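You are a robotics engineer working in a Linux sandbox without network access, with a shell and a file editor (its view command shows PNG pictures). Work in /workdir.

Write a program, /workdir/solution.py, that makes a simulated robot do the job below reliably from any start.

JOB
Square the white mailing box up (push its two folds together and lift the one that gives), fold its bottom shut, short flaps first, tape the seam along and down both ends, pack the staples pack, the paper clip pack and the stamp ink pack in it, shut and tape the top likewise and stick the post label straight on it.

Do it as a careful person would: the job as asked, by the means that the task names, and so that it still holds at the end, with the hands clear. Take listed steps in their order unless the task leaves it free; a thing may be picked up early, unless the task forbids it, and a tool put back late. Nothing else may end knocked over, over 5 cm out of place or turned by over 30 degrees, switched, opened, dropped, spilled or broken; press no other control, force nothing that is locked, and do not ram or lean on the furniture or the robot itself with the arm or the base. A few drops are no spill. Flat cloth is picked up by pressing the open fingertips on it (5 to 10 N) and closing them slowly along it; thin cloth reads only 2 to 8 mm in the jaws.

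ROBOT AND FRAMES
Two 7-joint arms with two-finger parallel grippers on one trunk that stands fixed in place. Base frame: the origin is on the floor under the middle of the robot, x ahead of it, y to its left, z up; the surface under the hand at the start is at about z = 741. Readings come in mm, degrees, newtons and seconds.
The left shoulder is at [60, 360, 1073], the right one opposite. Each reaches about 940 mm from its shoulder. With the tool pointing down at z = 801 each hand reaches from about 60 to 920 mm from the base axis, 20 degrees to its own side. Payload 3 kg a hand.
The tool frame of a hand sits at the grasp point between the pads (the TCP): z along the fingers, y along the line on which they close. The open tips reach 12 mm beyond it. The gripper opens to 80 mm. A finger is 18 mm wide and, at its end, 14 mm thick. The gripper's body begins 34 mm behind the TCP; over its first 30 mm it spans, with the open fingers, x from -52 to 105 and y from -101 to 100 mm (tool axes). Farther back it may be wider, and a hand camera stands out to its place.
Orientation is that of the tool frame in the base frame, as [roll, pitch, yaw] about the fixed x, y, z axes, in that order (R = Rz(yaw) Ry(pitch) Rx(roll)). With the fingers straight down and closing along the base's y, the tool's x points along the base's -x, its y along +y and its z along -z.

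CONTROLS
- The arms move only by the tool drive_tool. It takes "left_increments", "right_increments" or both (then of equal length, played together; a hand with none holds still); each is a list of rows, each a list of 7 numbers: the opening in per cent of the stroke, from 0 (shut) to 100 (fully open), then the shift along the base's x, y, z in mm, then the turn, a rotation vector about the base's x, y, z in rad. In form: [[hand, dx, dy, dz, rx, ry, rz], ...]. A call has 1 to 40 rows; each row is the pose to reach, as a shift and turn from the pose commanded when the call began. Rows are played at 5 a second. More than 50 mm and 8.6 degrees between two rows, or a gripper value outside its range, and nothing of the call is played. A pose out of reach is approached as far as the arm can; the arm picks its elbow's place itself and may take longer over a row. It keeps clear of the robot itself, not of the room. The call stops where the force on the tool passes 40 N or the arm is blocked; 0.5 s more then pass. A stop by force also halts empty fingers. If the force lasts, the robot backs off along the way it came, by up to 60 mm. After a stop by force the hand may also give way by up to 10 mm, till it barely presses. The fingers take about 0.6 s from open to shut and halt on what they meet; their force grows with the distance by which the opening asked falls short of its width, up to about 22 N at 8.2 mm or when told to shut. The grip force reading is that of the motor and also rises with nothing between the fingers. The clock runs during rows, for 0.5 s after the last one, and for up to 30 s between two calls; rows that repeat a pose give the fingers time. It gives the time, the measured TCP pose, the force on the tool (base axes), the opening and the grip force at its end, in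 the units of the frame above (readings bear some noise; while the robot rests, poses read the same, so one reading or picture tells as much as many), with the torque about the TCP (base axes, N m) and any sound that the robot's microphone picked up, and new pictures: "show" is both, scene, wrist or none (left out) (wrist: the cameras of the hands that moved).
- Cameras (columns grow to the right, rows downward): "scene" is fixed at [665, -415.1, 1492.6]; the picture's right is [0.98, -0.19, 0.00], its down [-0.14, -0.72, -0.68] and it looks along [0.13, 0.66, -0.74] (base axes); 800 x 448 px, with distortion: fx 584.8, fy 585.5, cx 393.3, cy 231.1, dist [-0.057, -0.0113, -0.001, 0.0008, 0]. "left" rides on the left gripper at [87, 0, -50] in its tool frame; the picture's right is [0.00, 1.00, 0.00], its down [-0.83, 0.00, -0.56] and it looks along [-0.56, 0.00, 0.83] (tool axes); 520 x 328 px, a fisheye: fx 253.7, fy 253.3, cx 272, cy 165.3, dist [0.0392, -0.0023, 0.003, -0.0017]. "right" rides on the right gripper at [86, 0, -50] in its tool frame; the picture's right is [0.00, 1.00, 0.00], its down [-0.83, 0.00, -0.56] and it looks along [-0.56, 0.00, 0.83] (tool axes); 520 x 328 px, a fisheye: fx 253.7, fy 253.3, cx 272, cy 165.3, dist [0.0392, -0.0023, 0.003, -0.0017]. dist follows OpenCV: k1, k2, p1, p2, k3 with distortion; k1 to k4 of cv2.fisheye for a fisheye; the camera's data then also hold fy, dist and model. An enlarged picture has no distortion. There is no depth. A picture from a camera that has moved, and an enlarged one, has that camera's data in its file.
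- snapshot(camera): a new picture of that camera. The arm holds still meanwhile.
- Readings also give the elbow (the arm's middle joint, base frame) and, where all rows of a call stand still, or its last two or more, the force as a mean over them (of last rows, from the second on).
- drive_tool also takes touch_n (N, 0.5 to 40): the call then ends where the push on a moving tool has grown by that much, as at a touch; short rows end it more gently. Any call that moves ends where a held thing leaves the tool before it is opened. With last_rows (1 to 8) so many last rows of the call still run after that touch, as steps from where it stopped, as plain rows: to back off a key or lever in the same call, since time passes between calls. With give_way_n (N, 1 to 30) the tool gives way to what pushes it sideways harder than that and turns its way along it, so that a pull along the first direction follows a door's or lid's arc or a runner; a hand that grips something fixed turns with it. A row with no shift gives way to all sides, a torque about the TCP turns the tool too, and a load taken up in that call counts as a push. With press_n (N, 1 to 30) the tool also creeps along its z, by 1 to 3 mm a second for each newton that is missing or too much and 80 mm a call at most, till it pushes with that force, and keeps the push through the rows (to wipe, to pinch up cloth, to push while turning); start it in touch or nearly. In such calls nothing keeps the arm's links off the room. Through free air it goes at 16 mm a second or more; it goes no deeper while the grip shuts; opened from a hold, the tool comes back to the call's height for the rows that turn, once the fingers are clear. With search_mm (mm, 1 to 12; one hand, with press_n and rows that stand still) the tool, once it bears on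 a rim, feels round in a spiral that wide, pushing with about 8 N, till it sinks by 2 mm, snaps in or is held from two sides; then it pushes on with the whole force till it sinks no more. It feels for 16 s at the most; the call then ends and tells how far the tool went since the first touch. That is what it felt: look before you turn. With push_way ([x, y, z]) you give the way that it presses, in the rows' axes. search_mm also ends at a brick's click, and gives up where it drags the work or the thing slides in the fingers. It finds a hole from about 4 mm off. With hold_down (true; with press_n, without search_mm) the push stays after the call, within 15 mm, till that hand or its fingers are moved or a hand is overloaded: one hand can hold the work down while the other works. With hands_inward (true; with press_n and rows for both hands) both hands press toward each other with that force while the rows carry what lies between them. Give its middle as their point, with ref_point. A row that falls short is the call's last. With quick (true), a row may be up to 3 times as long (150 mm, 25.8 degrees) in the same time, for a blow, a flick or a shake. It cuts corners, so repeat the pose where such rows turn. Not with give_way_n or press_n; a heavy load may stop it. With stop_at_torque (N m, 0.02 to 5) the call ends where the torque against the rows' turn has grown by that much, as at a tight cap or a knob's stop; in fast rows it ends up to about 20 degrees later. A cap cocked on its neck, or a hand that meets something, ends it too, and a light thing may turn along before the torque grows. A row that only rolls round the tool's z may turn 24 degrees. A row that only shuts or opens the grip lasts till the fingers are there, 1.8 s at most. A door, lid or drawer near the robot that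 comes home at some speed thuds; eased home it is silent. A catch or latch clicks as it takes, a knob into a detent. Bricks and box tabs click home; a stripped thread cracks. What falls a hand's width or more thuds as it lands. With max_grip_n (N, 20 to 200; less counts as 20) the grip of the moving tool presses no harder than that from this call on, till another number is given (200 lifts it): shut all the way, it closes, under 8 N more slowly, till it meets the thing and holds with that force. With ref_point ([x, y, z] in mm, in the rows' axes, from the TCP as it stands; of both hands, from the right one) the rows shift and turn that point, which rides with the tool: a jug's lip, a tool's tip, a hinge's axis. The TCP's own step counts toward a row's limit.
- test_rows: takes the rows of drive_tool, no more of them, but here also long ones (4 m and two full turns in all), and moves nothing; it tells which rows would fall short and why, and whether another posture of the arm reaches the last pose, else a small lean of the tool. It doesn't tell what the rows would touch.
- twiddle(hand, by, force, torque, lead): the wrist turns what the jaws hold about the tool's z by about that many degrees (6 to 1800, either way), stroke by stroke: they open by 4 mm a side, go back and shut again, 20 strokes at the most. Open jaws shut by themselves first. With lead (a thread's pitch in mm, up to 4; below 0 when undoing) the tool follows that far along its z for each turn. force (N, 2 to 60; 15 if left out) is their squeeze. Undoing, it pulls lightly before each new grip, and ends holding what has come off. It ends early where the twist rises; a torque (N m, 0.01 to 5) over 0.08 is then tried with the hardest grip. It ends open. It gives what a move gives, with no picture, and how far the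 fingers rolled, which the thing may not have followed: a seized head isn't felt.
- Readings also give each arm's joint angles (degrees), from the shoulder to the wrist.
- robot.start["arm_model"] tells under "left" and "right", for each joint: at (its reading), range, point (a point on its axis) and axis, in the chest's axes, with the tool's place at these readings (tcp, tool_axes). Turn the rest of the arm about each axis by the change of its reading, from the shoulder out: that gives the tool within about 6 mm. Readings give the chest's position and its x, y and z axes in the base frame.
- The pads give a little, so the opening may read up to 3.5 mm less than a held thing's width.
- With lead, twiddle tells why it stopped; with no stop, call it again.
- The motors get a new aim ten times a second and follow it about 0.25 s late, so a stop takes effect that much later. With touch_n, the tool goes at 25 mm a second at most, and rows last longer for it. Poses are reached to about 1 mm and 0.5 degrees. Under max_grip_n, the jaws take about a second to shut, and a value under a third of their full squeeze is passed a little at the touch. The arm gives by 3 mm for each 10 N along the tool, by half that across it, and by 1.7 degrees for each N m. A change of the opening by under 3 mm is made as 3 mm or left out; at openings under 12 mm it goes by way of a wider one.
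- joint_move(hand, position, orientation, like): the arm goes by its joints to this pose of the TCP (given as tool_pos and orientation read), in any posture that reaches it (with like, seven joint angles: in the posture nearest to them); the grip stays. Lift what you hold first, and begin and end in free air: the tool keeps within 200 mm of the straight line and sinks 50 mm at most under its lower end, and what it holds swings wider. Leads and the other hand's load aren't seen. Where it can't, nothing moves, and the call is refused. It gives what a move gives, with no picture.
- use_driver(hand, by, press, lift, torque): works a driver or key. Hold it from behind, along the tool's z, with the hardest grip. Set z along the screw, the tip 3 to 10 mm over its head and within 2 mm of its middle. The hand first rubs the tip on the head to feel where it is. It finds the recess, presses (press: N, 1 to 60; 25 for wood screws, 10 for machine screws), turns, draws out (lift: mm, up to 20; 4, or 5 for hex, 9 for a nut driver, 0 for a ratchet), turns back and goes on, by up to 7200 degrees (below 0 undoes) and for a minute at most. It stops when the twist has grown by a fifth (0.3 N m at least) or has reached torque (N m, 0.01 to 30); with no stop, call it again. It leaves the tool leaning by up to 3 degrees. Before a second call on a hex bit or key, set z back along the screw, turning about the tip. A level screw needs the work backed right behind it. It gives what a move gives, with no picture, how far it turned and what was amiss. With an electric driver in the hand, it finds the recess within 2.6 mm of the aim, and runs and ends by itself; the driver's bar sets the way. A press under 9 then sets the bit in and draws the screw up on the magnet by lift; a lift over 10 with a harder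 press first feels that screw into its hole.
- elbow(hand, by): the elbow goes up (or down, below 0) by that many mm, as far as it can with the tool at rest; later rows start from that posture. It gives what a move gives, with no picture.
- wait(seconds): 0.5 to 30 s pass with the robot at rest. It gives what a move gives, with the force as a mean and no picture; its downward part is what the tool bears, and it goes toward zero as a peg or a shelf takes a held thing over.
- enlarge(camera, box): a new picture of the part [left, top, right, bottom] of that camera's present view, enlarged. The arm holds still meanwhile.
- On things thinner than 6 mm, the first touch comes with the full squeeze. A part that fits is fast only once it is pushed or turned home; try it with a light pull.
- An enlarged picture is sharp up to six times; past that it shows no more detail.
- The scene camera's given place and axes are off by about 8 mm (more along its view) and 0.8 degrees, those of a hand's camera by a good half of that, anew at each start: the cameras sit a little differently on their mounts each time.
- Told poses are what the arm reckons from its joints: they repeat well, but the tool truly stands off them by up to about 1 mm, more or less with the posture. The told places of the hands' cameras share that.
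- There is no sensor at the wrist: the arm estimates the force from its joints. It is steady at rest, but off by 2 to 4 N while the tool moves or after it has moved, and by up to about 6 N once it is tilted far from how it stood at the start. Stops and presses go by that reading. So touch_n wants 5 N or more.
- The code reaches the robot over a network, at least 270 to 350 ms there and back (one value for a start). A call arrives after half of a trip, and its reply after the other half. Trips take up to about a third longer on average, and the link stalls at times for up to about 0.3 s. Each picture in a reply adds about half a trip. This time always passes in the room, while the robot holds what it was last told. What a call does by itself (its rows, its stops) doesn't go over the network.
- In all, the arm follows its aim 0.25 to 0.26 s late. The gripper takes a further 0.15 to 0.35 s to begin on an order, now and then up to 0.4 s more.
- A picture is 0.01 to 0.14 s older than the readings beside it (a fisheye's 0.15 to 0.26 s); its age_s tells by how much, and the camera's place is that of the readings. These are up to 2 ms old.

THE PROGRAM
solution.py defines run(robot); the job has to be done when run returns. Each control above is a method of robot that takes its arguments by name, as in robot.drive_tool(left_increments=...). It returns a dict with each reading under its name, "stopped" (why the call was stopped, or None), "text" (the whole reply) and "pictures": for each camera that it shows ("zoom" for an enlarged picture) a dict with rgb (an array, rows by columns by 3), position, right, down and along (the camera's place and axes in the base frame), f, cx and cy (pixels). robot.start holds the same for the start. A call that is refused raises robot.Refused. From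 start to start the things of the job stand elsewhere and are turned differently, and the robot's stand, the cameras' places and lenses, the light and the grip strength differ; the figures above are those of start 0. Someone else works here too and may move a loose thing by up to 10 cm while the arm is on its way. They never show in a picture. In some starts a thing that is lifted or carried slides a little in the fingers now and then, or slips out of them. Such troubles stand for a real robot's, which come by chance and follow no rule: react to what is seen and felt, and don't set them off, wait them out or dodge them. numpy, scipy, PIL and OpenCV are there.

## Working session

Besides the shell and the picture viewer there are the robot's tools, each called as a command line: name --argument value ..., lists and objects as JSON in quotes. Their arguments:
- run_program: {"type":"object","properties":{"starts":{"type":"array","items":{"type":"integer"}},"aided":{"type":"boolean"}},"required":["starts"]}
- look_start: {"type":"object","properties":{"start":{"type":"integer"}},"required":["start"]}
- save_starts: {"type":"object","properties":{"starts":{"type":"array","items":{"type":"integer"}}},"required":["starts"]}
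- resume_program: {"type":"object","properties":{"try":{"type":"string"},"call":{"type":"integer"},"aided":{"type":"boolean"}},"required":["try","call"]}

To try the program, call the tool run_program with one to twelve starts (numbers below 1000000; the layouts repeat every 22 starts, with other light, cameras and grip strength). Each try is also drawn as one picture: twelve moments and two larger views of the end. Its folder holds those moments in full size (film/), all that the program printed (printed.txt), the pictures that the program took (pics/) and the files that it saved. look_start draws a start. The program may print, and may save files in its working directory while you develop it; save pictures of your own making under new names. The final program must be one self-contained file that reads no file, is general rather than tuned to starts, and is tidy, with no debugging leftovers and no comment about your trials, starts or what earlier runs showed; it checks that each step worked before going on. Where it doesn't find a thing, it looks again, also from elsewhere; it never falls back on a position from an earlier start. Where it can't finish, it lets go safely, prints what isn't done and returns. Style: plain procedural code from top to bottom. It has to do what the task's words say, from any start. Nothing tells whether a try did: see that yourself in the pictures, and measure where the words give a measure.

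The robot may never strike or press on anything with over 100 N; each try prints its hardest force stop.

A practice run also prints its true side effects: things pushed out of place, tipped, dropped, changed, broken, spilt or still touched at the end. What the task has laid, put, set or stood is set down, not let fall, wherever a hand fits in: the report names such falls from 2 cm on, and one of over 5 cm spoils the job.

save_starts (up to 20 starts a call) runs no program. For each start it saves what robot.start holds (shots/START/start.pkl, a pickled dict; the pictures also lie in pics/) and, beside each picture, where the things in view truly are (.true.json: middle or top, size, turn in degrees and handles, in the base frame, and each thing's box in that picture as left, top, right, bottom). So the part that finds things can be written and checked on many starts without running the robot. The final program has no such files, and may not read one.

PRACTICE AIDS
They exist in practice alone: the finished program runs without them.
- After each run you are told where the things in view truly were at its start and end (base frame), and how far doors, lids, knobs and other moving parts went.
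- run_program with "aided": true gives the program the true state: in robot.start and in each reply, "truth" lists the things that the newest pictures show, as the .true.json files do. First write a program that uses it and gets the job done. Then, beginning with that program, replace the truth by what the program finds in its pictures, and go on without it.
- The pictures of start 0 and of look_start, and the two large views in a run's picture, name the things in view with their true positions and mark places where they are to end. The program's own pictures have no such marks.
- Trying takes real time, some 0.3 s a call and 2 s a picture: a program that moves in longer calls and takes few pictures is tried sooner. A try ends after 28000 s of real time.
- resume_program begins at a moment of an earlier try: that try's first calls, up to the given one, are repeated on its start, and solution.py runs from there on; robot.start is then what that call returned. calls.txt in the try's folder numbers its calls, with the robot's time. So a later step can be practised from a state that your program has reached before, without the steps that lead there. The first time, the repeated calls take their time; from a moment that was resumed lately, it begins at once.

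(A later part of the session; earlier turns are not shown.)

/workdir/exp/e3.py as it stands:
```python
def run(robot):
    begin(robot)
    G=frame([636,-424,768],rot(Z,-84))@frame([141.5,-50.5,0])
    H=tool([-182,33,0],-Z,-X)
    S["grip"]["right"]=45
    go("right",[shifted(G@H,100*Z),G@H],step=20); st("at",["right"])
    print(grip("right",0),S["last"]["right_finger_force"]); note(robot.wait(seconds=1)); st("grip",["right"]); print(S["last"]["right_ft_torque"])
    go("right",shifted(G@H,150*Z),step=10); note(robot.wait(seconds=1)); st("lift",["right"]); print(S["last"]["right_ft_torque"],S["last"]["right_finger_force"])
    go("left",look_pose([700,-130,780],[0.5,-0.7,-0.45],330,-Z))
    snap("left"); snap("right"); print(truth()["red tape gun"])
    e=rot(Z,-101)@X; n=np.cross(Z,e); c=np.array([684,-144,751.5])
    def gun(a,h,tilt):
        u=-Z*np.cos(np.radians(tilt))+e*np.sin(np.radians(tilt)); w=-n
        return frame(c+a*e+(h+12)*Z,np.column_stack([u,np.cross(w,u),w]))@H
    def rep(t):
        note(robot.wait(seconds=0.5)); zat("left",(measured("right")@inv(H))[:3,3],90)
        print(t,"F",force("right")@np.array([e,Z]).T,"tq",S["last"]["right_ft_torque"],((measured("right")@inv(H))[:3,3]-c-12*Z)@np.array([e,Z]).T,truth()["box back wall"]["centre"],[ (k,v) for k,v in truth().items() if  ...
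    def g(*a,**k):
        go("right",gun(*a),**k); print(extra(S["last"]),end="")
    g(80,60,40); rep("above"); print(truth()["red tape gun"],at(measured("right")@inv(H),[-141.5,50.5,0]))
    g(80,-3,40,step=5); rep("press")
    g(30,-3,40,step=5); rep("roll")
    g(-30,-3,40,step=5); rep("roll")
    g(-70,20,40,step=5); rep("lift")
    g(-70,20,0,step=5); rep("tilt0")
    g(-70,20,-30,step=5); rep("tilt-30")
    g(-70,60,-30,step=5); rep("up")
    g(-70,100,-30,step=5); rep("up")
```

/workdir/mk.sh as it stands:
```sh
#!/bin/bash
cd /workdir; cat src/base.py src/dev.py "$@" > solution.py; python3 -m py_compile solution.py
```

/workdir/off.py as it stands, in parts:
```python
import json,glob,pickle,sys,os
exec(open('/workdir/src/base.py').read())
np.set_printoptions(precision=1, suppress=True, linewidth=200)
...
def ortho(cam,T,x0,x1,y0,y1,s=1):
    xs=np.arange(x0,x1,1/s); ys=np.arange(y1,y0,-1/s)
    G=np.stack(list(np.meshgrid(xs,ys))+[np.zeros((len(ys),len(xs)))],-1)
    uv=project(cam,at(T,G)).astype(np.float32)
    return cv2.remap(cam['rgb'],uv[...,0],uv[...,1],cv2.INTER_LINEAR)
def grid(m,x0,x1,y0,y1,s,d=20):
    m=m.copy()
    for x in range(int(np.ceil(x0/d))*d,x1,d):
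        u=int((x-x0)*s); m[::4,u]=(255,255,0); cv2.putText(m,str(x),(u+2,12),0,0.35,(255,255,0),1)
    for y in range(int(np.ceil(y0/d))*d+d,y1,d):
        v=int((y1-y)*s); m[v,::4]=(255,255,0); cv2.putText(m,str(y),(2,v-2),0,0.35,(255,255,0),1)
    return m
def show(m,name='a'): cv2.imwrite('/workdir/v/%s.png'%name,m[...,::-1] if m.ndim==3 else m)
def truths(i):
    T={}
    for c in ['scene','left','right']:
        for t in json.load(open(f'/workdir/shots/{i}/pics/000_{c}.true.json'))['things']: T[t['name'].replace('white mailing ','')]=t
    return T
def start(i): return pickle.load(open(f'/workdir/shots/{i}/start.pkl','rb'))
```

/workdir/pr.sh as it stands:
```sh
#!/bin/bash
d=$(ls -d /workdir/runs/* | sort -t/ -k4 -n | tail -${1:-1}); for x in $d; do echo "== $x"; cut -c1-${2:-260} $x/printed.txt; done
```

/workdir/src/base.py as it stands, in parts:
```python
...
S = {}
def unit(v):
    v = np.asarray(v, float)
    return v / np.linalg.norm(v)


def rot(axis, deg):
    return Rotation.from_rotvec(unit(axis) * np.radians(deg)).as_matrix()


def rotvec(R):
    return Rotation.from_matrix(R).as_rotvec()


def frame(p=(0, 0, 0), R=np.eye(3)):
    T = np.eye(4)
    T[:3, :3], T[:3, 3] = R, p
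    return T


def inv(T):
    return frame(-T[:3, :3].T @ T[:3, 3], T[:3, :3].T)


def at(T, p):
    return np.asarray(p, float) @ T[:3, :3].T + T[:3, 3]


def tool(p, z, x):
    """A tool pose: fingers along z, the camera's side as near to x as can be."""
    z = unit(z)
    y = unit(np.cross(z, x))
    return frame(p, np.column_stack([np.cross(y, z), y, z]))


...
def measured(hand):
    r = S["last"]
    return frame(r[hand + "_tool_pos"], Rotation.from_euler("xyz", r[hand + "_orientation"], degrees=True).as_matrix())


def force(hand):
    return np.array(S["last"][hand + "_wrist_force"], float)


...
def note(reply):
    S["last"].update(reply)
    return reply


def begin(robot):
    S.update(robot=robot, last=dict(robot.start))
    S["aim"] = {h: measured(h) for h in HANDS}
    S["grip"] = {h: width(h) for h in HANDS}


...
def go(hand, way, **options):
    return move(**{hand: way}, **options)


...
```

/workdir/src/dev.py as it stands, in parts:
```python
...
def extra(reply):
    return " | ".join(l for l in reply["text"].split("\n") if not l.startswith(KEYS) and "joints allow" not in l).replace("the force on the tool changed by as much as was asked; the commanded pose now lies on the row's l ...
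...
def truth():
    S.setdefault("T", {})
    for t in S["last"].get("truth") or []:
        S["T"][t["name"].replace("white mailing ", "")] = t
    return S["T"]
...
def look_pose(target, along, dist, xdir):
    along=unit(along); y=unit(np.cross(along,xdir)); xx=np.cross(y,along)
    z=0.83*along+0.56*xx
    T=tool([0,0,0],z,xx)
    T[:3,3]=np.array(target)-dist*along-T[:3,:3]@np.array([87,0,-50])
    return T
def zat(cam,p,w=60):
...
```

View /workdir/v/a.png

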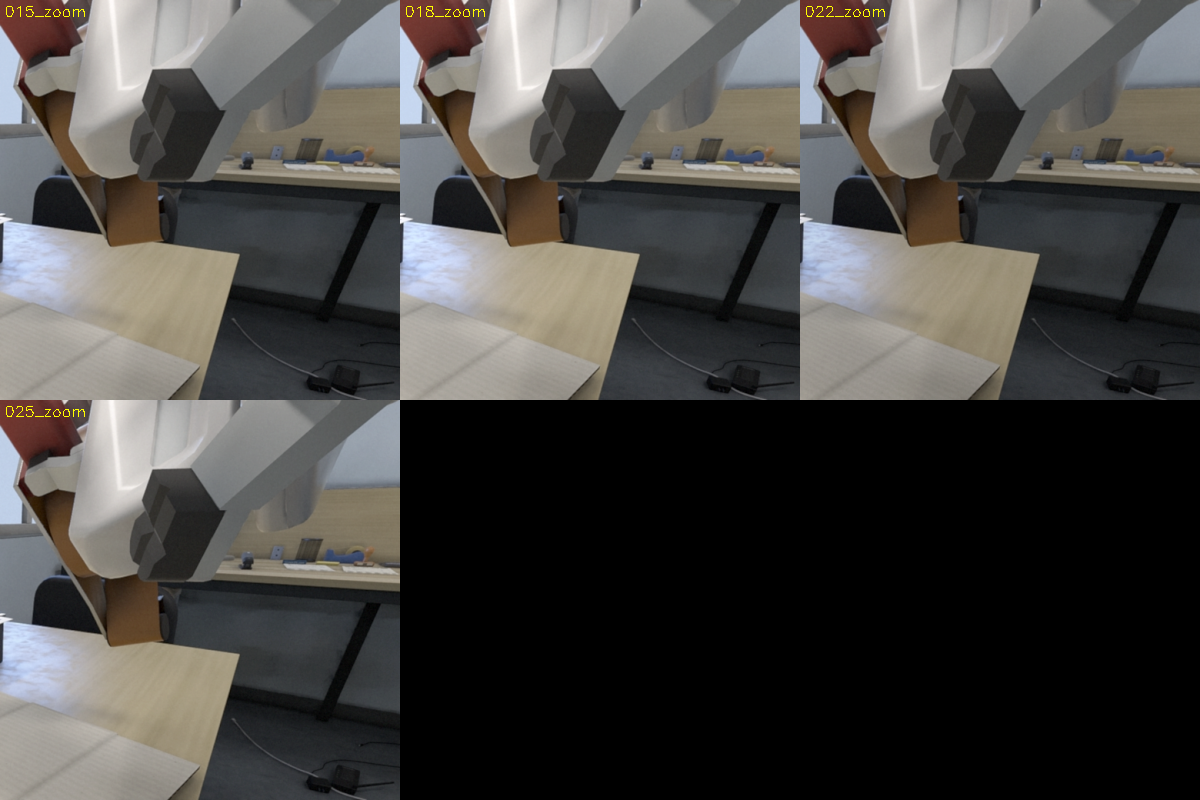

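```bash
cd /workdir && head -8 runs/009_start9/printed.txt; sed -i 's/look_pose(\[700,-130,780\],\[0.5,-0.7,-0.45\],330,-Z)/look_pose([800,-130,760],[0.0,-0.9,-0.35],450,-Z)/; s/\[:3,3\],90)/[:3,3],50)/' exp/e3.py; sed -i 's/450,-Z)/480,Z)/' exp/e3.py;  sed -i 's/look_pose(\[800,-130,760\],\[0.0,-0.9,-0.35\],480,Z)/look_pose([800,-130,760],[0.0,-0.9,-0.35],440,-Z)/' exp/e3.py; ./mk.sh exp/e3.py
```

```text
at t4 R [ 614.8 -385.8  767.9] F[0.9 0.2 0. ] w45.0 
22.1 41.9
grip t8 R [ 614.5 -385.9  767.6] F[0.9 1.  1.2] w22.1 
[0.33, 0.22, -0.05]
lift t14 R [ 614.3 -385.3  917.3] F[-1.1 -0.2 -4.3] w22.1 
[0.36, -0.09, 0.13] 42.0
{'name': 'red tape gun', 'centre': [636.0, -423.0, 918.0], 'size': [307.0, 125.0, 58.0], 'yaw': -84.0, 'tilt': 0, 'foot_top_z': [888.0, 949.0], 'handles': [[609.0, -332.0, 918.0]]}
SHORT right right hand out of reach, approached as far as the arm can: row 12 (row 12: the arm would meet the other arm; short by 17.0 mm and 7.0 degrees)
```

run_program --starts '[9]' --aided true

```text
start 9: the program ran to its end; ended at 63 s after 35 calls; force stops 0; side effects: ct gun is still touched; picture: runs/010_start9/film.png
truly, at the start (base frame, mm): white mailing box middle [712.0, 3.0, 740.0], turned -101.0 degrees; staples pack middle [779.0, 320.0, 764.0], turned -85.0 degrees; white mailing box inside top [669.0, 11.0, 817.0], turned -101.0 degrees; paper clip pack middle [869.0, 321.0, 762.0], turned -95.0 degrees; stamp ink pack middle [826.0, 226.0, 765.0], turned -1.0 degrees; post label middle [850.0, -333.0, 814.0], turned -92.0 degrees; white mailing box back bottom flap middle [597.0, -127.0, 750.0], turned to 0.0 degrees (shut 90.0, open 0.0); white mailing box back wall middle [684.0, -144.0, 750.0], turned to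 178.0 degrees (shut 90.0, open 0.0); red tape gun middle [636.0, -424.0, 768.0], turned -84.0 degrees; white mailing box back top flap middle [771.0, -161.0, 750.0], turned to 0.0 degrees (shut 90.0, open 0.0); white mailing box left bottom flap middle [636.0, 54.0, 747.0], turned to 0.0 degrees (shut 90.0, open 0.0); white mailing box front bottom flap middle [625.0, 20.0, 740.0], turned to 0.0 degrees (shut 90.0, open 0.0); label feeder middle [883.0, -334.0, 776.0], turned -92.0 degrees; white mailing box left wall middle [719.0, 37.0, 747.0], turned to 2.0 degrees (shut 90.0, open 0.0); order board middle [825.0, 281.0, 743.0], turned -89.0 degrees
truly, at the end (base frame, mm): white mailing box middle [712.0, 3.0, 740.0], turned -101.0 degrees; staples pack middle [779.0, 320.0, 764.0], turned -85.0 degrees; white mailing box inside top [669.0, 11.0, 817.0], turned -101.0 degrees; paper clip pack middle [869.0, 321.0, 762.0], turned -95.0 degrees; stamp ink pack middle [826.0, 226.0, 765.0], turned -1.0 degrees; post label middle [850.0, -333.0, 814.0], turned -92.0 degrees; red tape gun middle [689.0, -104.0, 928.0], turned -122.0 degrees; order board middle [825.0, 281.0, 743.0], turned -89.0 degrees; white mailing box back wall middle [684.0, -144.0, 750.0], turned to 178.0 degrees (shut 90.0, open 0.0); white mailing box left top flap middle [803.0, 21.0, 747.0], turned to 0.0 degrees (shut 90.0, open 0.0); white mailing box back bottom flap middle [597.0, -127.0, 750.0], turned to 0.0 degrees (shut 90.0, open 0.0); white mailing box back top flap middle [771.0, -161.0, 750.0], turned to 0.0 degrees (shut 90.0, open 0.0); white mailing box left wall middle [719.0, 37.0, 747.0], turned to 2.0 degrees (shut 90.0, open 0.0); white mailing box front bottom flap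 middle [625.0, 20.0, 740.0], turned to 0.0 degrees (shut 90.0, open 0.0); white mailing box front top flap middle [800.0, -14.0, 740.0], turned to 0.0 degrees (shut 90.0, open 0.0); white mailing box left bottom flap middle [636.0, 54.0, 747.0], turned to 0.0 degrees (shut 90.0, open 0.0)
truly, parts that move: white mailing box back bottom flap turns from 90 (shut) to 0 (open) degrees: 0 at the start, 0 to 0 on the way, 0 at the end; white mailing box back wall turns from 90 (shut) to 0 (open) degrees: 178 at the start, 178 to 178 on the way, 178 at the end; white mailing box back top flap turns from 90 (shut) to 0 (open) degrees: 0 at the start, 0 to 0 on the way, 0 at the end; white mailing box left bottom flap turns from 90 (shut) to 0 (open) degrees: 0 at the start, 0 to 0 on the way, 0 at the end; white mailing box front bottom flap turns from 90 (shut) to 0 (open) degrees: 0 at the start, 0 to 0 on the way, 0 at the end; white mailing box left wall turns from 90 (shut) to 0 (open) degrees: 2 at the start, 2 to 2 on the way, 2 at the end; white mailing box front top flap turns from 90 (shut) to 0 (open) degrees: 0 at the start, 0 to 0 on the way, 0 at the end; white mailing box left top flap turns from 90 (shut) to 0 (open) degrees: 0 at the start, 0 to 0 on the way, 0 at the end
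 short by 5.0 mm and 1.0 degrees)roll F [ 1.3 -3.8] tq [0.07, 0.02, 0.26] [100.1  52.1] [684.0, -144.0, 750.0] []
SHORT right right hand out of reach, approached as far as the arm can: row 8 (row 8: joint 2, 5 at its end (1 is at the shoulder); short by 5.0 mm and 1.0 degrees)
right hand out of reach, approached as far as the arm can: row 8 (row 8: joint 2, 5 at its end (1 is at the shoulder); short by 5.0 mm and 1.0 degrees)roll F [ 1.  -4.6] tq [0.12, -0.13, 0.24] [64. 39.] [684.0, -144.0, 750.0] []
SHORT right right hand out of reach, approached as far as the arm can: row 26 (row 26: joint 2, 6 at its end (1 is at the shoulder); short by 4.0 mm and 1.0 degrees)
right hand out of reach, approached as far as the arm can: row 26 (row 26: joint 2, 6 at its end (1 is at the shoulder); short by 4.0 mm and 1.0 degrees)lift F [ 1.4 -4.5] tq [0.13, -0.02, 0.25] [-64.4  20.5] [684.0, -144.0, 750.0] []
SHORT right right hand out of reach, approached as far as the arm can: row 15 (row 15: joint 2, 7 at its end (1 is at the shoulder); short by 6.0 mm and 2.0 degrees)
right hand out of reach, approached as far as the arm can: row 15 (row 15: joint 2, 7 at its end (1 is at the shoulder); short by 6.0 mm and 2.0 degrees)tilt0 F [-0.3 -5.5] tq [-0.07, -0.09, 0.09] [-66.8  11.1] [684.0, -144.0, 750.0] []
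SHORT right right hand out of reach, approached as far as the arm can: row 3 (row 3: joint 2, 7 at its end (1 is at the shoulder); short by 7.0 mm and 2.0 degrees)
right hand out of reach, approached as far as the arm can: row 3 (row 3: joint 2, 7 at its end (1 is at the shoulder); short by 7.0 mm and 2.0 degrees)tilt-30 F [ 0.7 -4.4] tq [0.07, -0.04, 0.29] [-69.9   8.8] [684.0, -144.0, 750.0] []
SHORT right right hand out of reach, approached as far as the arm can: row 3 (row 3: joint 2, 7 at its end (1 is at the shoulder); short by 6.0 mm and 2.0 degrees)
right hand out of reach, approached as far as the arm can: row 3 (row 3: joint 2, 7 at its end (1 is at the shoulder); short by 6.0 mm and 2.0 degrees)up F [-0.6 -4.9] tq [0.02, 0.0, -0.03] [-71.4  10.6] [684.0, -144.0, 750.0] []
SHORT right right hand out of reach, approached as far as the arm can: row 4 (row 4: joint 2, 7 at its end (1 is at the shoulder); short by 6.0 mm and 2.0 degrees)
right hand out of reach, approached as far as the arm can: row 4 (row 4: joint 2, 7 at its end (1 is at the shoulder); short by 6.0 mm and 2.0 degrees)up F [ 0.6 -5.2] tq [-0.13, -0.1, 0.22] [-73.7  17.5] [684.0, -144.0, 750.0] []
```

```bash
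cd /workdir; python3 tile.py -w 400 -c 3 zoom
```

```text
/workdir/runs/010_start9 9
```

View /workdir/v/a.png

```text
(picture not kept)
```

```bash
cd /workdir
cat > src/kin.py <<'E'


def chain(hand, q):
    """Tool pose, joint points and joint axes at joint angles q (degrees)."""
    m = S["model"][hand]
    T = frame(S["chest"])
    points, axes = [], []
    for p, a, angle in zip(m["point"], m["axis"], np.radians(np.asarray(q) - m["at"])):
        points.append(at(T, p))
        axes.append(T[:3, :3] @ a)
        R = cv2.Rodrigues(unit(a) * angle)[0]
        T = T @ frame(p - R @ p, R)
    return T @ tool(m["tcp"], m["tool_axes"][2], m["tool_axes"][0]), np.array(points), np.array(axes)


def solve(hand, goal, q, rounds=60, centring=0.0):
    """Joint angles near q for a tool pose, and by how much they miss it."""
    low, high = np.array(S["model"][hand]["range"]).T
    q = np.array(q, float)
    for i in range(rounds):
        T, points, axes = chain(hand, q)
        miss = np.r_[(goal[:3, 3] - T[:3, 3]) / 300, rotvec(goal[:3, :3] @ T[:3, :3].T)]
        size = np.linalg.norm(miss)
        if size < 1e-3 and (not centring or i > rounds - 10):
            break
        J = np.vstack([np.cross(axes, T[:3, 3] - points).T / 300, axes.T])
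        Ji = J.T @ np.linalg.inv(J @ J.T + 0.003 * np.eye(6))
        dq = Ji @ miss * min(1, 0.4 / (size + 1e-9))
        if centring and i < rounds - 10:
            dq -= centring * (np.eye(7) - np.linalg.pinv(J) @ J) @ ((2 * q - low - high) / (high - low))**5
        q = np.clip(q + np.degrees(dq), low, high)
    return q, size * 300
E
python3 - <<'E'
s=open('src/base.py').read()
s=s.replace('''    S.update(robot=robot, last=dict(robot.start))
''','''    S.update(robot=robot, last=dict(robot.start), model=robot.start.get("arm_model"), chest=robot.start["chest position"])
''')
open('src/base.py','w').write(s)
E
sed -i 's#src/base.py src/dev.py#src/base.py src/kin.py src/dev.py#' mk.sh
cat >> off.py <<'E'
exec(open('/workdir/src/kin.py').read())
_d=start(9); S.update(model=_d['arm_model'],chest=_d['chest position'])
def margin(hand,q):
    lo,hi=np.array(S['model'][hand]['range']).T
    m=np.minimum(q-lo,hi-q); m[3]=min(q[3]-27,m[3]); return m.min()
def postures(hand,T,n=30,seed=0):
    lo,hi=np.array(S['model'][hand]['range']).T; rg=np.random.default_rng(seed); out=[]
    for i in range(n):
        q,m=solve(hand,T,lo+(hi-lo)*rg.uniform(.15,.85,7),80,0.3)
        if m<1 and not any(np.abs(q-o).max()<25 for o in out): out.append(q)
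    return sorted(out,key=lambda q:-margin(hand,q))
E
python3 - <<'E'
from off import *
rows=[]
for i in range(22):
    T=truths(i); d=start(i)
    p=T.get('stamp ink pack'); 
    Rm=frame(p['centre'],rot(Z,p['yaw']+2))@frame([-842,-204,-26])
    I=inv(Rm); yaw=p['yaw']+2
    w=T['box back wall']; ax=-np.array(w['axis']); by=np.degrees(np.arctan2(ax[1],ax[0])); c=np.array(w['pivot'])+185*np.cross(Z,ax)
    g=T.get('red tape gun'); l=T['post label']
    print(i,'zt %.0f'%Rm[2,3],'robot',I[:2,3].round(),'yaw',-yaw,'| box',at(I,c)[:2].round(),round(by-yaw),'base',c[:2].round(),round(by),'| gun',(at(I,g['centre'])[:2].round(),g['yaw']-yaw) if g else None,'| label',at(I,l['centre'])[:2].round(),l['yaw']-yaw, [at(I,T[k]['centre'])[:2].round().tolist() for k in ('staples pack',) if k in T])
    rows.append(Rm)
pickle.dump(rows,open('rooms.pkl','wb'))
a=(450,1400,-750,700,0.6)
show(np.hstack([grid(ortho(start(i)['pictures']['scene'],rows[i],*a),*a,100) for i in (9,2)]))
E
```

```text
0 zt 741 robot [ 40. -75.] yaw -14.0 | box [781. -81.] -7 base [721. 174.] 7 | gun None | label [ 858. -342.] -90.0 [[797.0, 299.0]]
1 zt 745 robot [26. 22.] yaw 10.0 | box [784. -78.] 23 base [ 728. -230.] 13 | gun (array([ 618., -413.]), -91.0) | label [ 800. -334.] -111.0 [[798.0, 300.0]]
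2 zt 731 robot [35. 26.] yaw -8.0 | box [736. -75.] 10 base [708.  -2.] 18 | gun (array([ 685., -434.]), -93.0) | label [ 822. -381.] -97.0 [[798.0, 299.0]]
3 zt 746 robot [28. -3.] yaw 11.0 | box [728. -58.] -1 base [ 677. -188.] -12 | gun (array([ 680., -423.]), -75.0) | label [ 855. -314.] -61.0 [[797.0, 299.0]]
4 zt 738 robot [-2.  0.] yaw -0.0 | box [740. -55.] -1 base [742. -55.] -1 | gun None | label [ 824. -346.] -90.0 [[797.0, 300.0]]
5 zt 748 robot [ 32. -63.] yaw 2.0 | box [717. -93.] -20 base [683. -53.] -22 | gun None | label [ 870. -421.] -69.0 [[798.0, 300.0]]
6 zt 732 robot [29. 12.] yaw 3.0 | box [ 728. -101.] -19 base [ 692. -150.] -22 | gun (array([ 641., -410.]), -89.0) | label [ 858. -306.] -91.0 [[797.0, 299.0]]
7 zt 750 robot [ 31. -51.] yaw 15.0 | box [734. -97.] -5 base [ 667. -227.] -20 | gun (array([ 681., -473.]), -95.0) | label [ 840. -338.] -118.0 [[796.0, 298.0]]
8 zt 734 robot [-45.  61.] yaw -18.0 | box [662. -60.] -21 base [709. 103.] -3 | gun None | label [ 782. -386.] -107.0 [[797.0, 299.0]]
9 zt 739 robot [12. -8.] yaw -1.0 | box [709. -90.] -12 base [698. -71.] -11 | gun (array([ 641., -443.]), -85.0) | label [ 856. -355.] -93.0 [[797.0, 299.0]]
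10 zt 735 robot [  33. -152.] yaw -12.0 | box [ 728. -111.] -19 base [671. 184.] -7 | gun (array([ 657., -458.]), -92.0) | label [ 848. -361.] -75.0 [[798.0, 299.0]]
11 zt 738 robot [-13.  66.] yaw 6.0 | box [688. -71.] -26 base [ 683. -210.] -32 | gun (array([ 650., -377.]), -88.0) | label [ 814. -315.] -77.0 [[798.0, 300.0]]
12 zt 748 robot [13. 17.] yaw -3.0 | box [743. -84.] 0 base [734. -63.] 3 | gun (array([ 657., -395.]), -73.0) | label [ 851. -342.] -94.0 [[797.0, 299.0]]
13 zt 731 robot [18. -8.] yaw 12.0 | box [775. -62.] 16 base [ 729. -210.] 4 | gun (array([ 719., -403.]), -99.0) | label [ 877. -368.] -87.0 [[798.0, 299.0]]
14 zt 734 robot [ 1. -9.] yaw 3.0 | box [717. -61.] -10 base [713. -90.] -13 | gun (array([ 649., -433.]), -82.0) | label [ 844. -336.] -65.0 [[797.0, 300.0]]
15 zt 747 robot [ 44. -17.] yaw 10.0 | box [789. -59.] 30 base [ 726. -171.] 20 | gun (array([ 697., -444.]), -94.0) | label [ 856. -311.] -109.0 [[797.0, 300.0]]
16 zt 730 robot [ -8. -21.] yaw -16.0 | box [686. -97.] -18 base [688. 119.] -2 | gun (array([ 626., -427.]), -91.0) | label [ 832. -371.] -109.0 [[796.0, 299.0]]
17 zt 742 robot [-4. 87.] yaw 1.0 | box [ 716. -107.] -9 base [ 716. -207.] -10 | gun None | label [ 764. -388.] -104.0 [[796.0, 298.0]]
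18 zt 750 robot [ 21. -39.] yaw 11.0 | box [728. -92.] -17 base [ 684. -187.] -28 | gun (array([ 676., -418.]), -81.0) | label [ 866. -384.] -110.0 [[798.0, 299.0]]
19 zt 739 robot [35. 26.] yaw 4.0 | box [768. -60.] 11 base [ 725. -137.] 7 | gun (array([ 670., -415.]), -93.0) | label [ 857. -330.] -117.0 [[797.0, 299.0]]
20 zt 740 robot [ 41. -34.] yaw 9.0 | box [760. -47.] 4 base [ 708. -125.] -5 | gun (array([ 725., -386.]), -86.0) | label [ 862. -313.] -62.0 [[798.0, 299.0]]
21 zt 741 robot [-10.  90.] yaw -5.0 | box [697. -83.] 9 base [ 720. -111.] 14 | gun (array([ 630., -401.]), -92.0) | label [ 787. -346.] -75.0 [[796.0, 298.0]]
```

View /workdir/v/a.png

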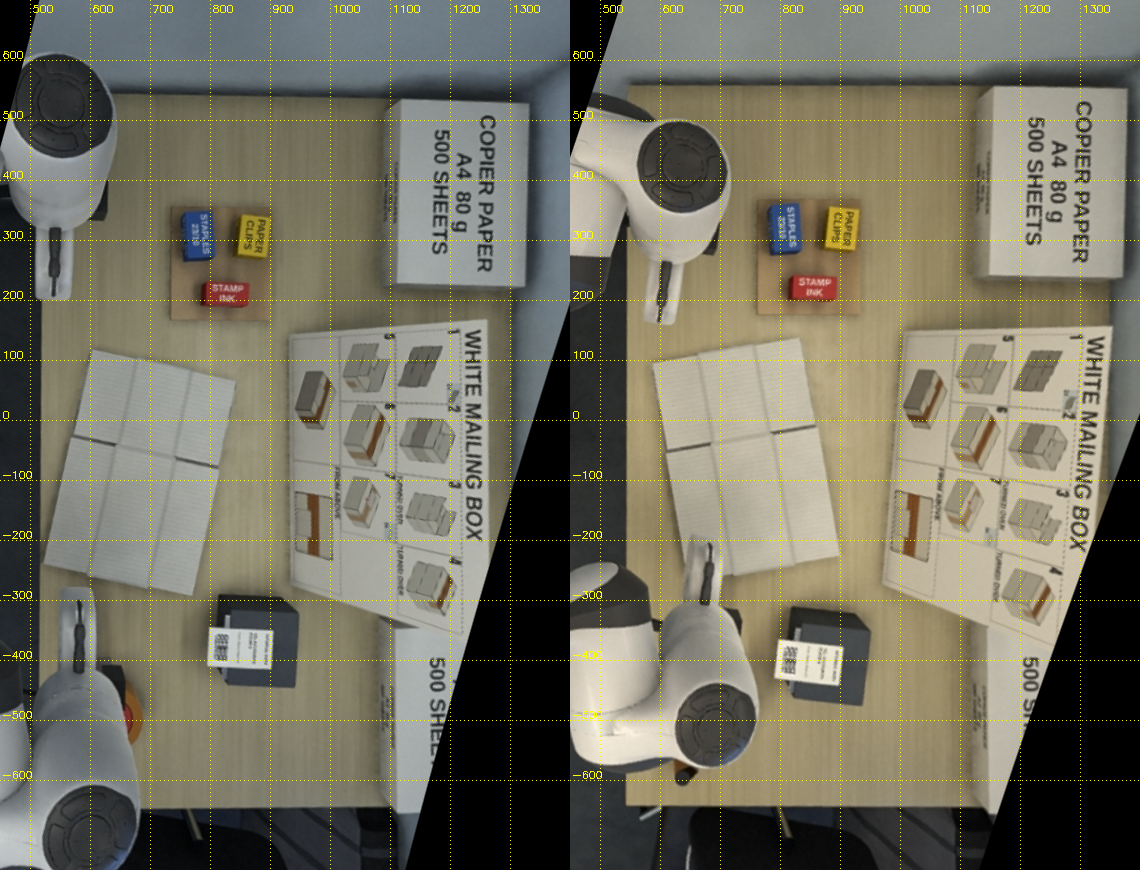

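```bash
cd /workdir && cat > k1.py <<'E'
from off import *
def gunpose(c,phi,a,h,tilt,sx):
    m=np.array([np.sin(np.radians(phi)),np.cos(np.radians(phi)),0]); t=np.cross(Z,m)
    u=-Z*np.cos(np.radians(tilt))-t*np.sin(np.radians(tilt)); w=-m
    return frame(np.array(c)+a*t+h*Z,np.column_stack([u,np.cross(w,u),w]))@tool([-182,33,0],-Z,sx*X)
for c in ([680,0,740],):
  for phi in (0,20,40,60,80):
    for sx in (-1,1):
      for H in (104,):
        path=[gunpose(c,phi,*k,sx) for k in ((-125,H-50,0),(-125,H+12,0),(-60,H+12,10),(0,H+12,20),(60,H+12,30),(125,H+12,45),(125,H-50,55))]
        res=[]
        for q in postures('right',path[3],10)[:3]:
            qs=[]
            for seq in (path[3::-1],path[3:]):
                qq=q
                for T in seq:
                    qq,m=solve('right',T,qq,40,0.3); qs.append((margin('right',qq)-m,qq))
            res.append((min(x[0] for x in qs),qs[3][1].round(),qs[-1][1].round()))
        res.sort(key=lambda r:-r[0])
        for r in res[:2]: print(phi,sx,H,'%.0f'%r[0],r[1],r[2])
E
time python3 k1.py
```

```text
0 -1 104 11 [ 5. 76. 22. 38. 74. 72. 68.] [-43.  44.  66. 142.  97.  48. -47.]
0 -1 104 11 [ 8. 75. 13. 38. 83. 75. 67.] [ 24.  18.  -0. 144. 113.  83. -38.]
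0 1 104 -4 [   8.   75.   12.   38.   83.   75. -113.] [  80.   29.  -54.  146.  125.  101. -209.]
0 1 104 -15 [   2.   76.   29.   39.   68.   70. -112.] [ -62.   99.   70.  151.   -6.   -1. -162.]
20 -1 104 25 [-15.  60.  43.  76.  82.  45.  45.] [-28.  50.  66. 136. 138.  47. -76.]
20 -1 104 18 [-6. 55. 27. 76. 94. 53. 45.] [ 11.  22.  29. 140. 146.  67. -52.]
20 1 104 1 [  -5.   54.   25.   76.   95.   54. -135.] [ 101.   34.  -55.  143.  163.   83. -204.]
20 1 104 1 [  -1.   53.   20.   76.   99.   57. -135.] [ 102.   35.  -56.  143.  163.   84. -204.]
40 -1 104 -69 [-21.  49.  43.  94. 119.  38.  17.] [ -19.   70.   68.  123.  163.   54. -109.]
40 -1 104 -121 [-126.  -52.  130.  101.  153.   73.   50.] [-106.  -29.  158.  127.  164.   63.  -46.]
40 1 104 -72 [-32.  99. 100.  66. 154. -18.  97.] [-22.  78.  71. 123. 162.  52.  64.]
40 1 104 -129 [  -4.   41.   20.   96.  127.   49. -155.] [  95.   35.  -42.  127.  164.   60. -209.]
80 -1 104 -11 [ -92.  -58.  110.  122. -161.   43.   41.] [-89. -77. 116.  75. -78.  24. -85.]
80 -1 104 -12 [  80.   43.  -62.  123. -162.   48.   26.] [ 80.  64. -41.  75. -99.  38. -85.]
80 1 104 -102 [ -52.   61.   72.  127. -164.   60.  119.] [  55.   55.   -1.   77. -124.   57.   87.]
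80 1 104 -270 [  88.   58.  -70.  122. -161.   43. -140.] [  70.   99. -150.   32. -116.  -33. -147.]
real	0m5.690s
user	0m5.814s
sys	0m0.043s
```

```bash
cd /workdir && python3 - <<'E'
s=open('exp/e3.py').read()
s=s.replace('look_pose([800,-130,760],[0.0,-0.9,-0.35],440,-Z)','look_pose([690,-130,760],[0.1,-0.9,-0.4],380,-Z)')
s=s.replace('e=rot(Z,-101)@X','e=rot(Z,-11)@X').replace('[:3,3],50)','[:3,3],70)')
open('exp/e3.py','w').write(s)
E
./mk.sh exp/e3.py
```

```text
(no output)
```

run_program --starts '[9]' --aided true

```text
start 9: the program ran to its end; ended at 68 s after 35 calls; force stops 0; side effects: ct gun is still touched; picture: runs/011_start9/film.png
truly, at the start (base frame, mm): white mailing box middle [712.0, 3.0, 740.0], turned -101.0 degrees; staples pack middle [779.0, 320.0, 764.0], turned -85.0 degrees; white mailing box inside top [669.0, 11.0, 817.0], turned -101.0 degrees; paper clip pack middle [869.0, 321.0, 762.0], turned -95.0 degrees; stamp ink pack middle [826.0, 226.0, 765.0], turned -1.0 degrees; post label middle [850.0, -333.0, 814.0], turned -92.0 degrees; white mailing box back bottom flap middle [597.0, -127.0, 750.0], turned to 0.0 degrees (shut 90.0, open 0.0); white mailing box back wall middle [684.0, -144.0, 750.0], turned to 178.0 degrees (shut 90.0, open 0.0); red tape gun middle [636.0, -424.0, 768.0], turned -84.0 degrees; white mailing box back top flap middle [771.0, -161.0, 750.0], turned to 0.0 degrees (shut 90.0, open 0.0); white mailing box left bottom flap middle [636.0, 54.0, 747.0], turned to 0.0 degrees (shut 90.0, open 0.0); white mailing box front bottom flap middle [625.0, 20.0, 740.0], turned to 0.0 degrees (shut 90.0, open 0.0); label feeder middle [883.0, -334.0, 776.0], turned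 -92.0 degrees; white mailing box left wall middle [719.0, 37.0, 747.0], turned to 2.0 degrees (shut 90.0, open 0.0); order board middle [825.0, 281.0, 743.0], turned -89.0 degrees
truly, at the end (base frame, mm): white mailing box middle [712.0, 3.0, 740.0], turned -101.0 degrees; staples pack middle [779.0, 320.0, 764.0], turned -85.0 degrees; white mailing box inside top [669.0, 11.0, 817.0], turned -101.0 degrees; paper clip pack middle [869.0, 321.0, 762.0], turned -95.0 degrees; stamp ink pack middle [826.0, 226.0, 765.0], turned -1.0 degrees; post label middle [850.0, -333.0, 814.0], turned -92.0 degrees; red tape gun middle [728.0, -153.0, 961.0], turned 170.0 degrees; white mailing box left bottom flap middle [636.0, 54.0, 747.0], turned to 0.0 degrees (shut 90.0, open 0.0); white mailing box left wall middle [719.0, 37.0, 747.0], turned to 2.0 degrees (shut 90.0, open 0.0); white mailing box front bottom flap middle [625.0, 20.0, 740.0], turned to 0.0 degrees (shut 90.0, open 0.0); white mailing box left top flap middle [803.0, 21.0, 747.0], turned to 0.0 degrees (shut 90.0, open 0.0); white mailing box back top flap middle [771.0, -161.0, 749.0], turned to 0.4 degrees (shut 90.0, open 0.0); white mailing box front top flap middle [800.0, -14.0, 740.0], turned to 0.0 degrees (shut 90.0, open 0.0); white mailing box back wall middle [684.0, -144.0, 750.0], turned to 178.0 degrees (shut 90.0, open 0.0); white mailing box back bottom flap middle [597.0, -127.0, 750.0], turned to 0.0 degrees (shut 90.0, open 0.0); order board middle [825.0, 281.0, 743.0], turned -89.0 degrees
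truly, parts that move: white mailing box back bottom flap turns from 90 (shut) to 0 (open) degrees: 0 at the start, 0 to 0 on the way, 0 at the end; white mailing box back wall turns from 90 (shut) to 0 (open) degrees: 178 at the start, 178 to 178 on the way, 178 at the end; white mailing box back top flap turns from 90 (shut) to 0 (open) degrees: 0 at the start, 0 to 0.4 on the way, 0.4 at the end; white mailing box left bottom flap turns from 90 (shut) to 0 (open) degrees: 0 at the start, 0 to 0 on the way, 0 at the end; white mailing box front bottom flap turns from 90 (shut) to 0 (open) degrees: 0 at the start, 0 to 0 on the way, 0 at the end; white mailing box left wall turns from 90 (shut) to 0 (open) degrees: 2 at the start, 2 to 2 on the way, 2 at the end; white mailing box front top flap turns from 90 (shut) to 0 (open) degrees: 0 at the start, 0 to 0 on the way, 0 at the end; white mailing box left top flap turns from 90 (shut) to 0 (open) degrees: 0 at the start, 0 to 0 on the way, 0 at the end
at t4 R [ 614.3 -385.8  768. ] F[0.8 0.2 0.4] w45.0 
22.1 42.1
grip t8 R [ 614.5 -385.9  768. ] F[0.1 0.6 0.6] w22.1 
[0.28, -0.12, -0.01]
lift t14 R [ 614.1 -385.4  917.8] F[-0.5 -0.2 -4.5] w22.1 
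[0.48, -0.07, 0.0] 41.8
{'name': 'red tape gun', 'centre': [636.0, -423.0, 918.0], 'size': [307.0, 125.0, 58.0], 'yaw': -84.0, 'tilt': 0, 'foot_top_z': [888.0, 947.0], 'handles': [[609.0, -332.0, 917.0]]}
above F [-0.3 -0.7] tq [-0.56, 0.59, 0.06] [79.9 59.8] [684.0, -144.0, 750.0] []
{'name': 'red tape gun', 'centre': [711.0, -149.0, 964.0], 'size': [307.0, 125.0, 58.0], 'yaw': -12.0, 'tilt': 90, 'foot_top_z': [806.0, 1122.0], 'handles': [[639.0, -134.0, 1025.0]]} [ 711.1 -149.4  964.1]
press F [0.8 3.5] tq [-0.68, 0.24, 0.22] [81.  -1.7] [684.0, -145.0, 748.0] []
roll F [2.8 6.3] tq [-0.64, -0.15, 0.33] [32.3 -1.7] [684.0, -145.0, 748.0] []
roll F [2.9 5.7] tq [-0.66, -0.04, 0.12] [-28.9  -1.7] [684.0, -145.0, 748.0] []
lift F [ 0.4 -1.7] tq [-0.4, 0.47, -0.11] [-70.5  19.4] [684.0, -144.0, 750.0] []
tilt0 F [-0.1 -0.2] tq [-0.69, 0.48, -0.04] [-69.8  19.8] [684.0, -144.0, 750.0] []
tilt-30 F [-0.3  0. ] tq [-0.84, 0.29, 0.08] [-69.6  19.3] [684.0, -144.0, 750.0] []
up F [-0.  -1.8] tq [-0.47, 0.01, -0.06] [-69.1  59.1] [684.0, -144.0, 750.0] []
up F [-0.1 -1.2] tq [-0.56, 0.23, -0.01] [-69.4  98.9] [684.0, -144.0, 750.0] []
```

```bash
cd /workdir; python3 tile.py -w 400 -c 3 zoom
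```

```text
/workdir/runs/011_start9 9
```

View /workdir/v/a.png

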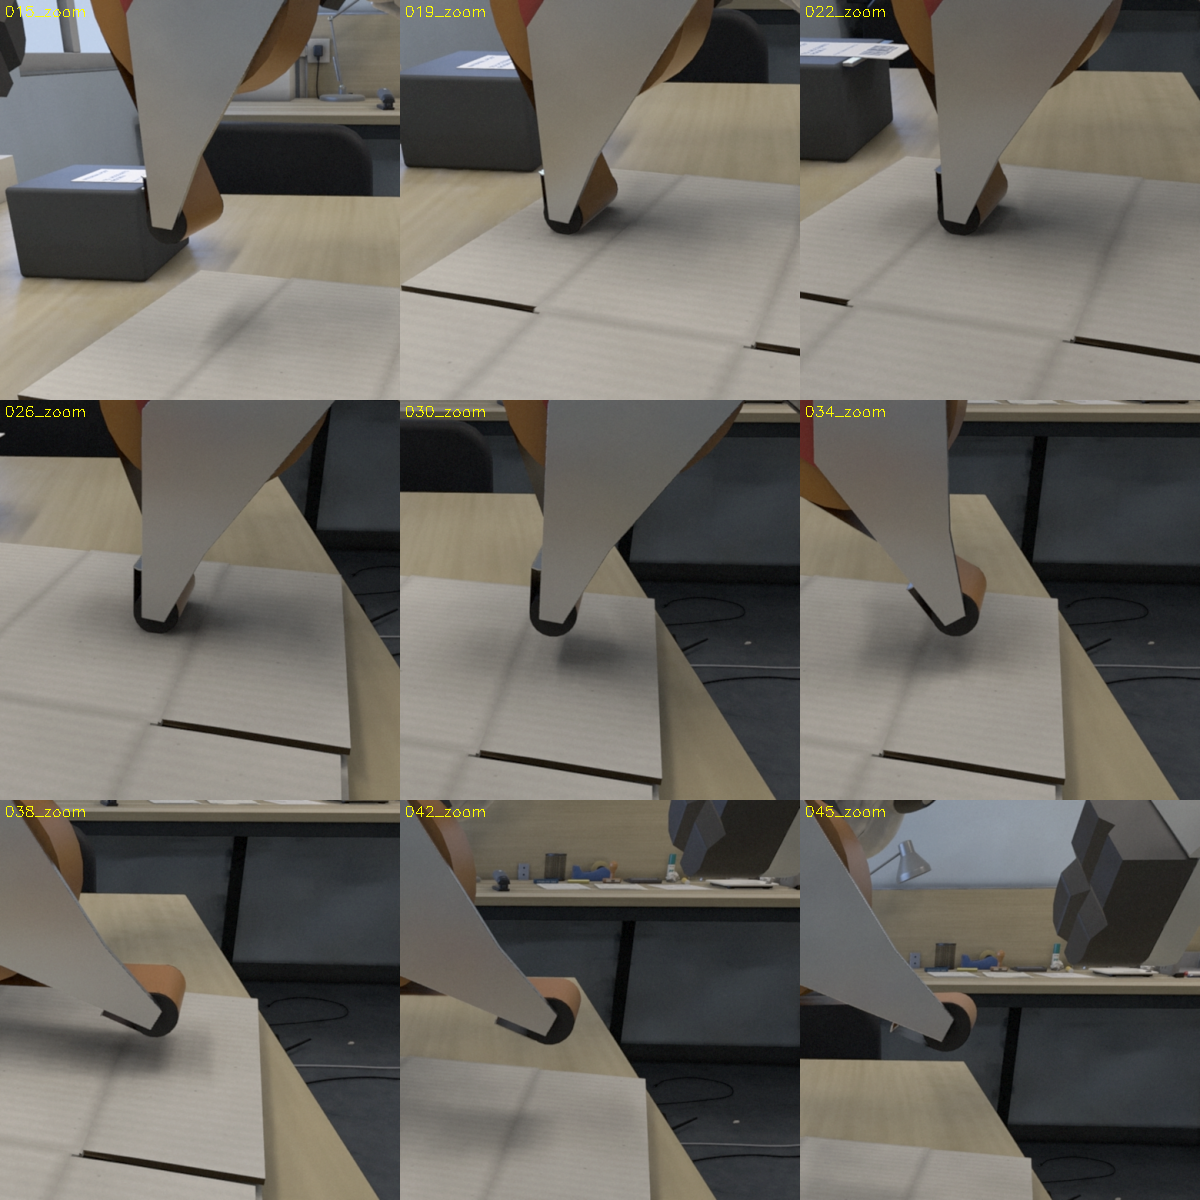

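```bash
cd /workdir && cat runs/011_start9/calls.txt | head -12 | tr '\n' ';'; cat > exp/e4.py <<'E'
def run(robot):
    begin(robot); S["grip"]["right"]=0
    H=tool([-182,33,0],-Z,-X)
    e=rot(Z,-11)@X; n=np.cross(Z,e); c=np.array([684,-144,749.8])
    def gun(a,h,tilt):
        u=-Z*np.cos(np.radians(tilt))+e*np.sin(np.radians(tilt)); w=-n
        return frame(c+a*e+(h+12)*Z,np.column_stack([u,np.cross(w,u),w]))@H
    def rep(t):
        note(robot.wait(seconds=0.5)); zat("left",(measured("right")@inv(H))[:3,3],60)
        print(t,"F",force("right")@np.array([e,Z]).T,((measured("right")@inv(H))[:3,3]-c-12*Z)@np.array([e,Z]).T,truth()["box back wall"]["centre"],[ (k,v) for k,v in truth().items() if "tape" in k and "gun" not in k])
    def g(*a,**k):
        go("right",gun(*a),**k); print(extra(S["last"]),end="")
    g(40,10,40); g(40,-10,40,step=5); rep("press")
    g(-30,-10,40,step=5); rep("roll")
    g(-30,30,40,step=5); rep("lift")
    go("left",look_pose([719,37,760],[0.1,-0.9,-0.4],380,-Z))
    c=np.array([719,37,748.])
    g(40,20,40); g(40,-10,40,step=5); rep("press")
    g(-30,-10,40,step=5); rep("roll")
    g(-90,-10,40,step=5); rep("roll")
    g(-120,20,40,step=5); rep("lift")
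    g(-120,20,-20,step=5); rep("tilt")
    g(-120,90,-20,step=5); rep("up")
E
./mk.sh exp/e4.py
```

```text
1 4.1 s drive_tool;2 6.0 s drive_tool;3 7.8 s wait;4 11.7 s drive_tool;5 13.6 s wait;6 16.8 s drive_tool;7 17.3 s snapshot;8 17.8 s snapshot;9 21.3 s drive_tool;10 22.8 s wait;11 23.1 s enlarge;12 26.8 s drive_tool;
```

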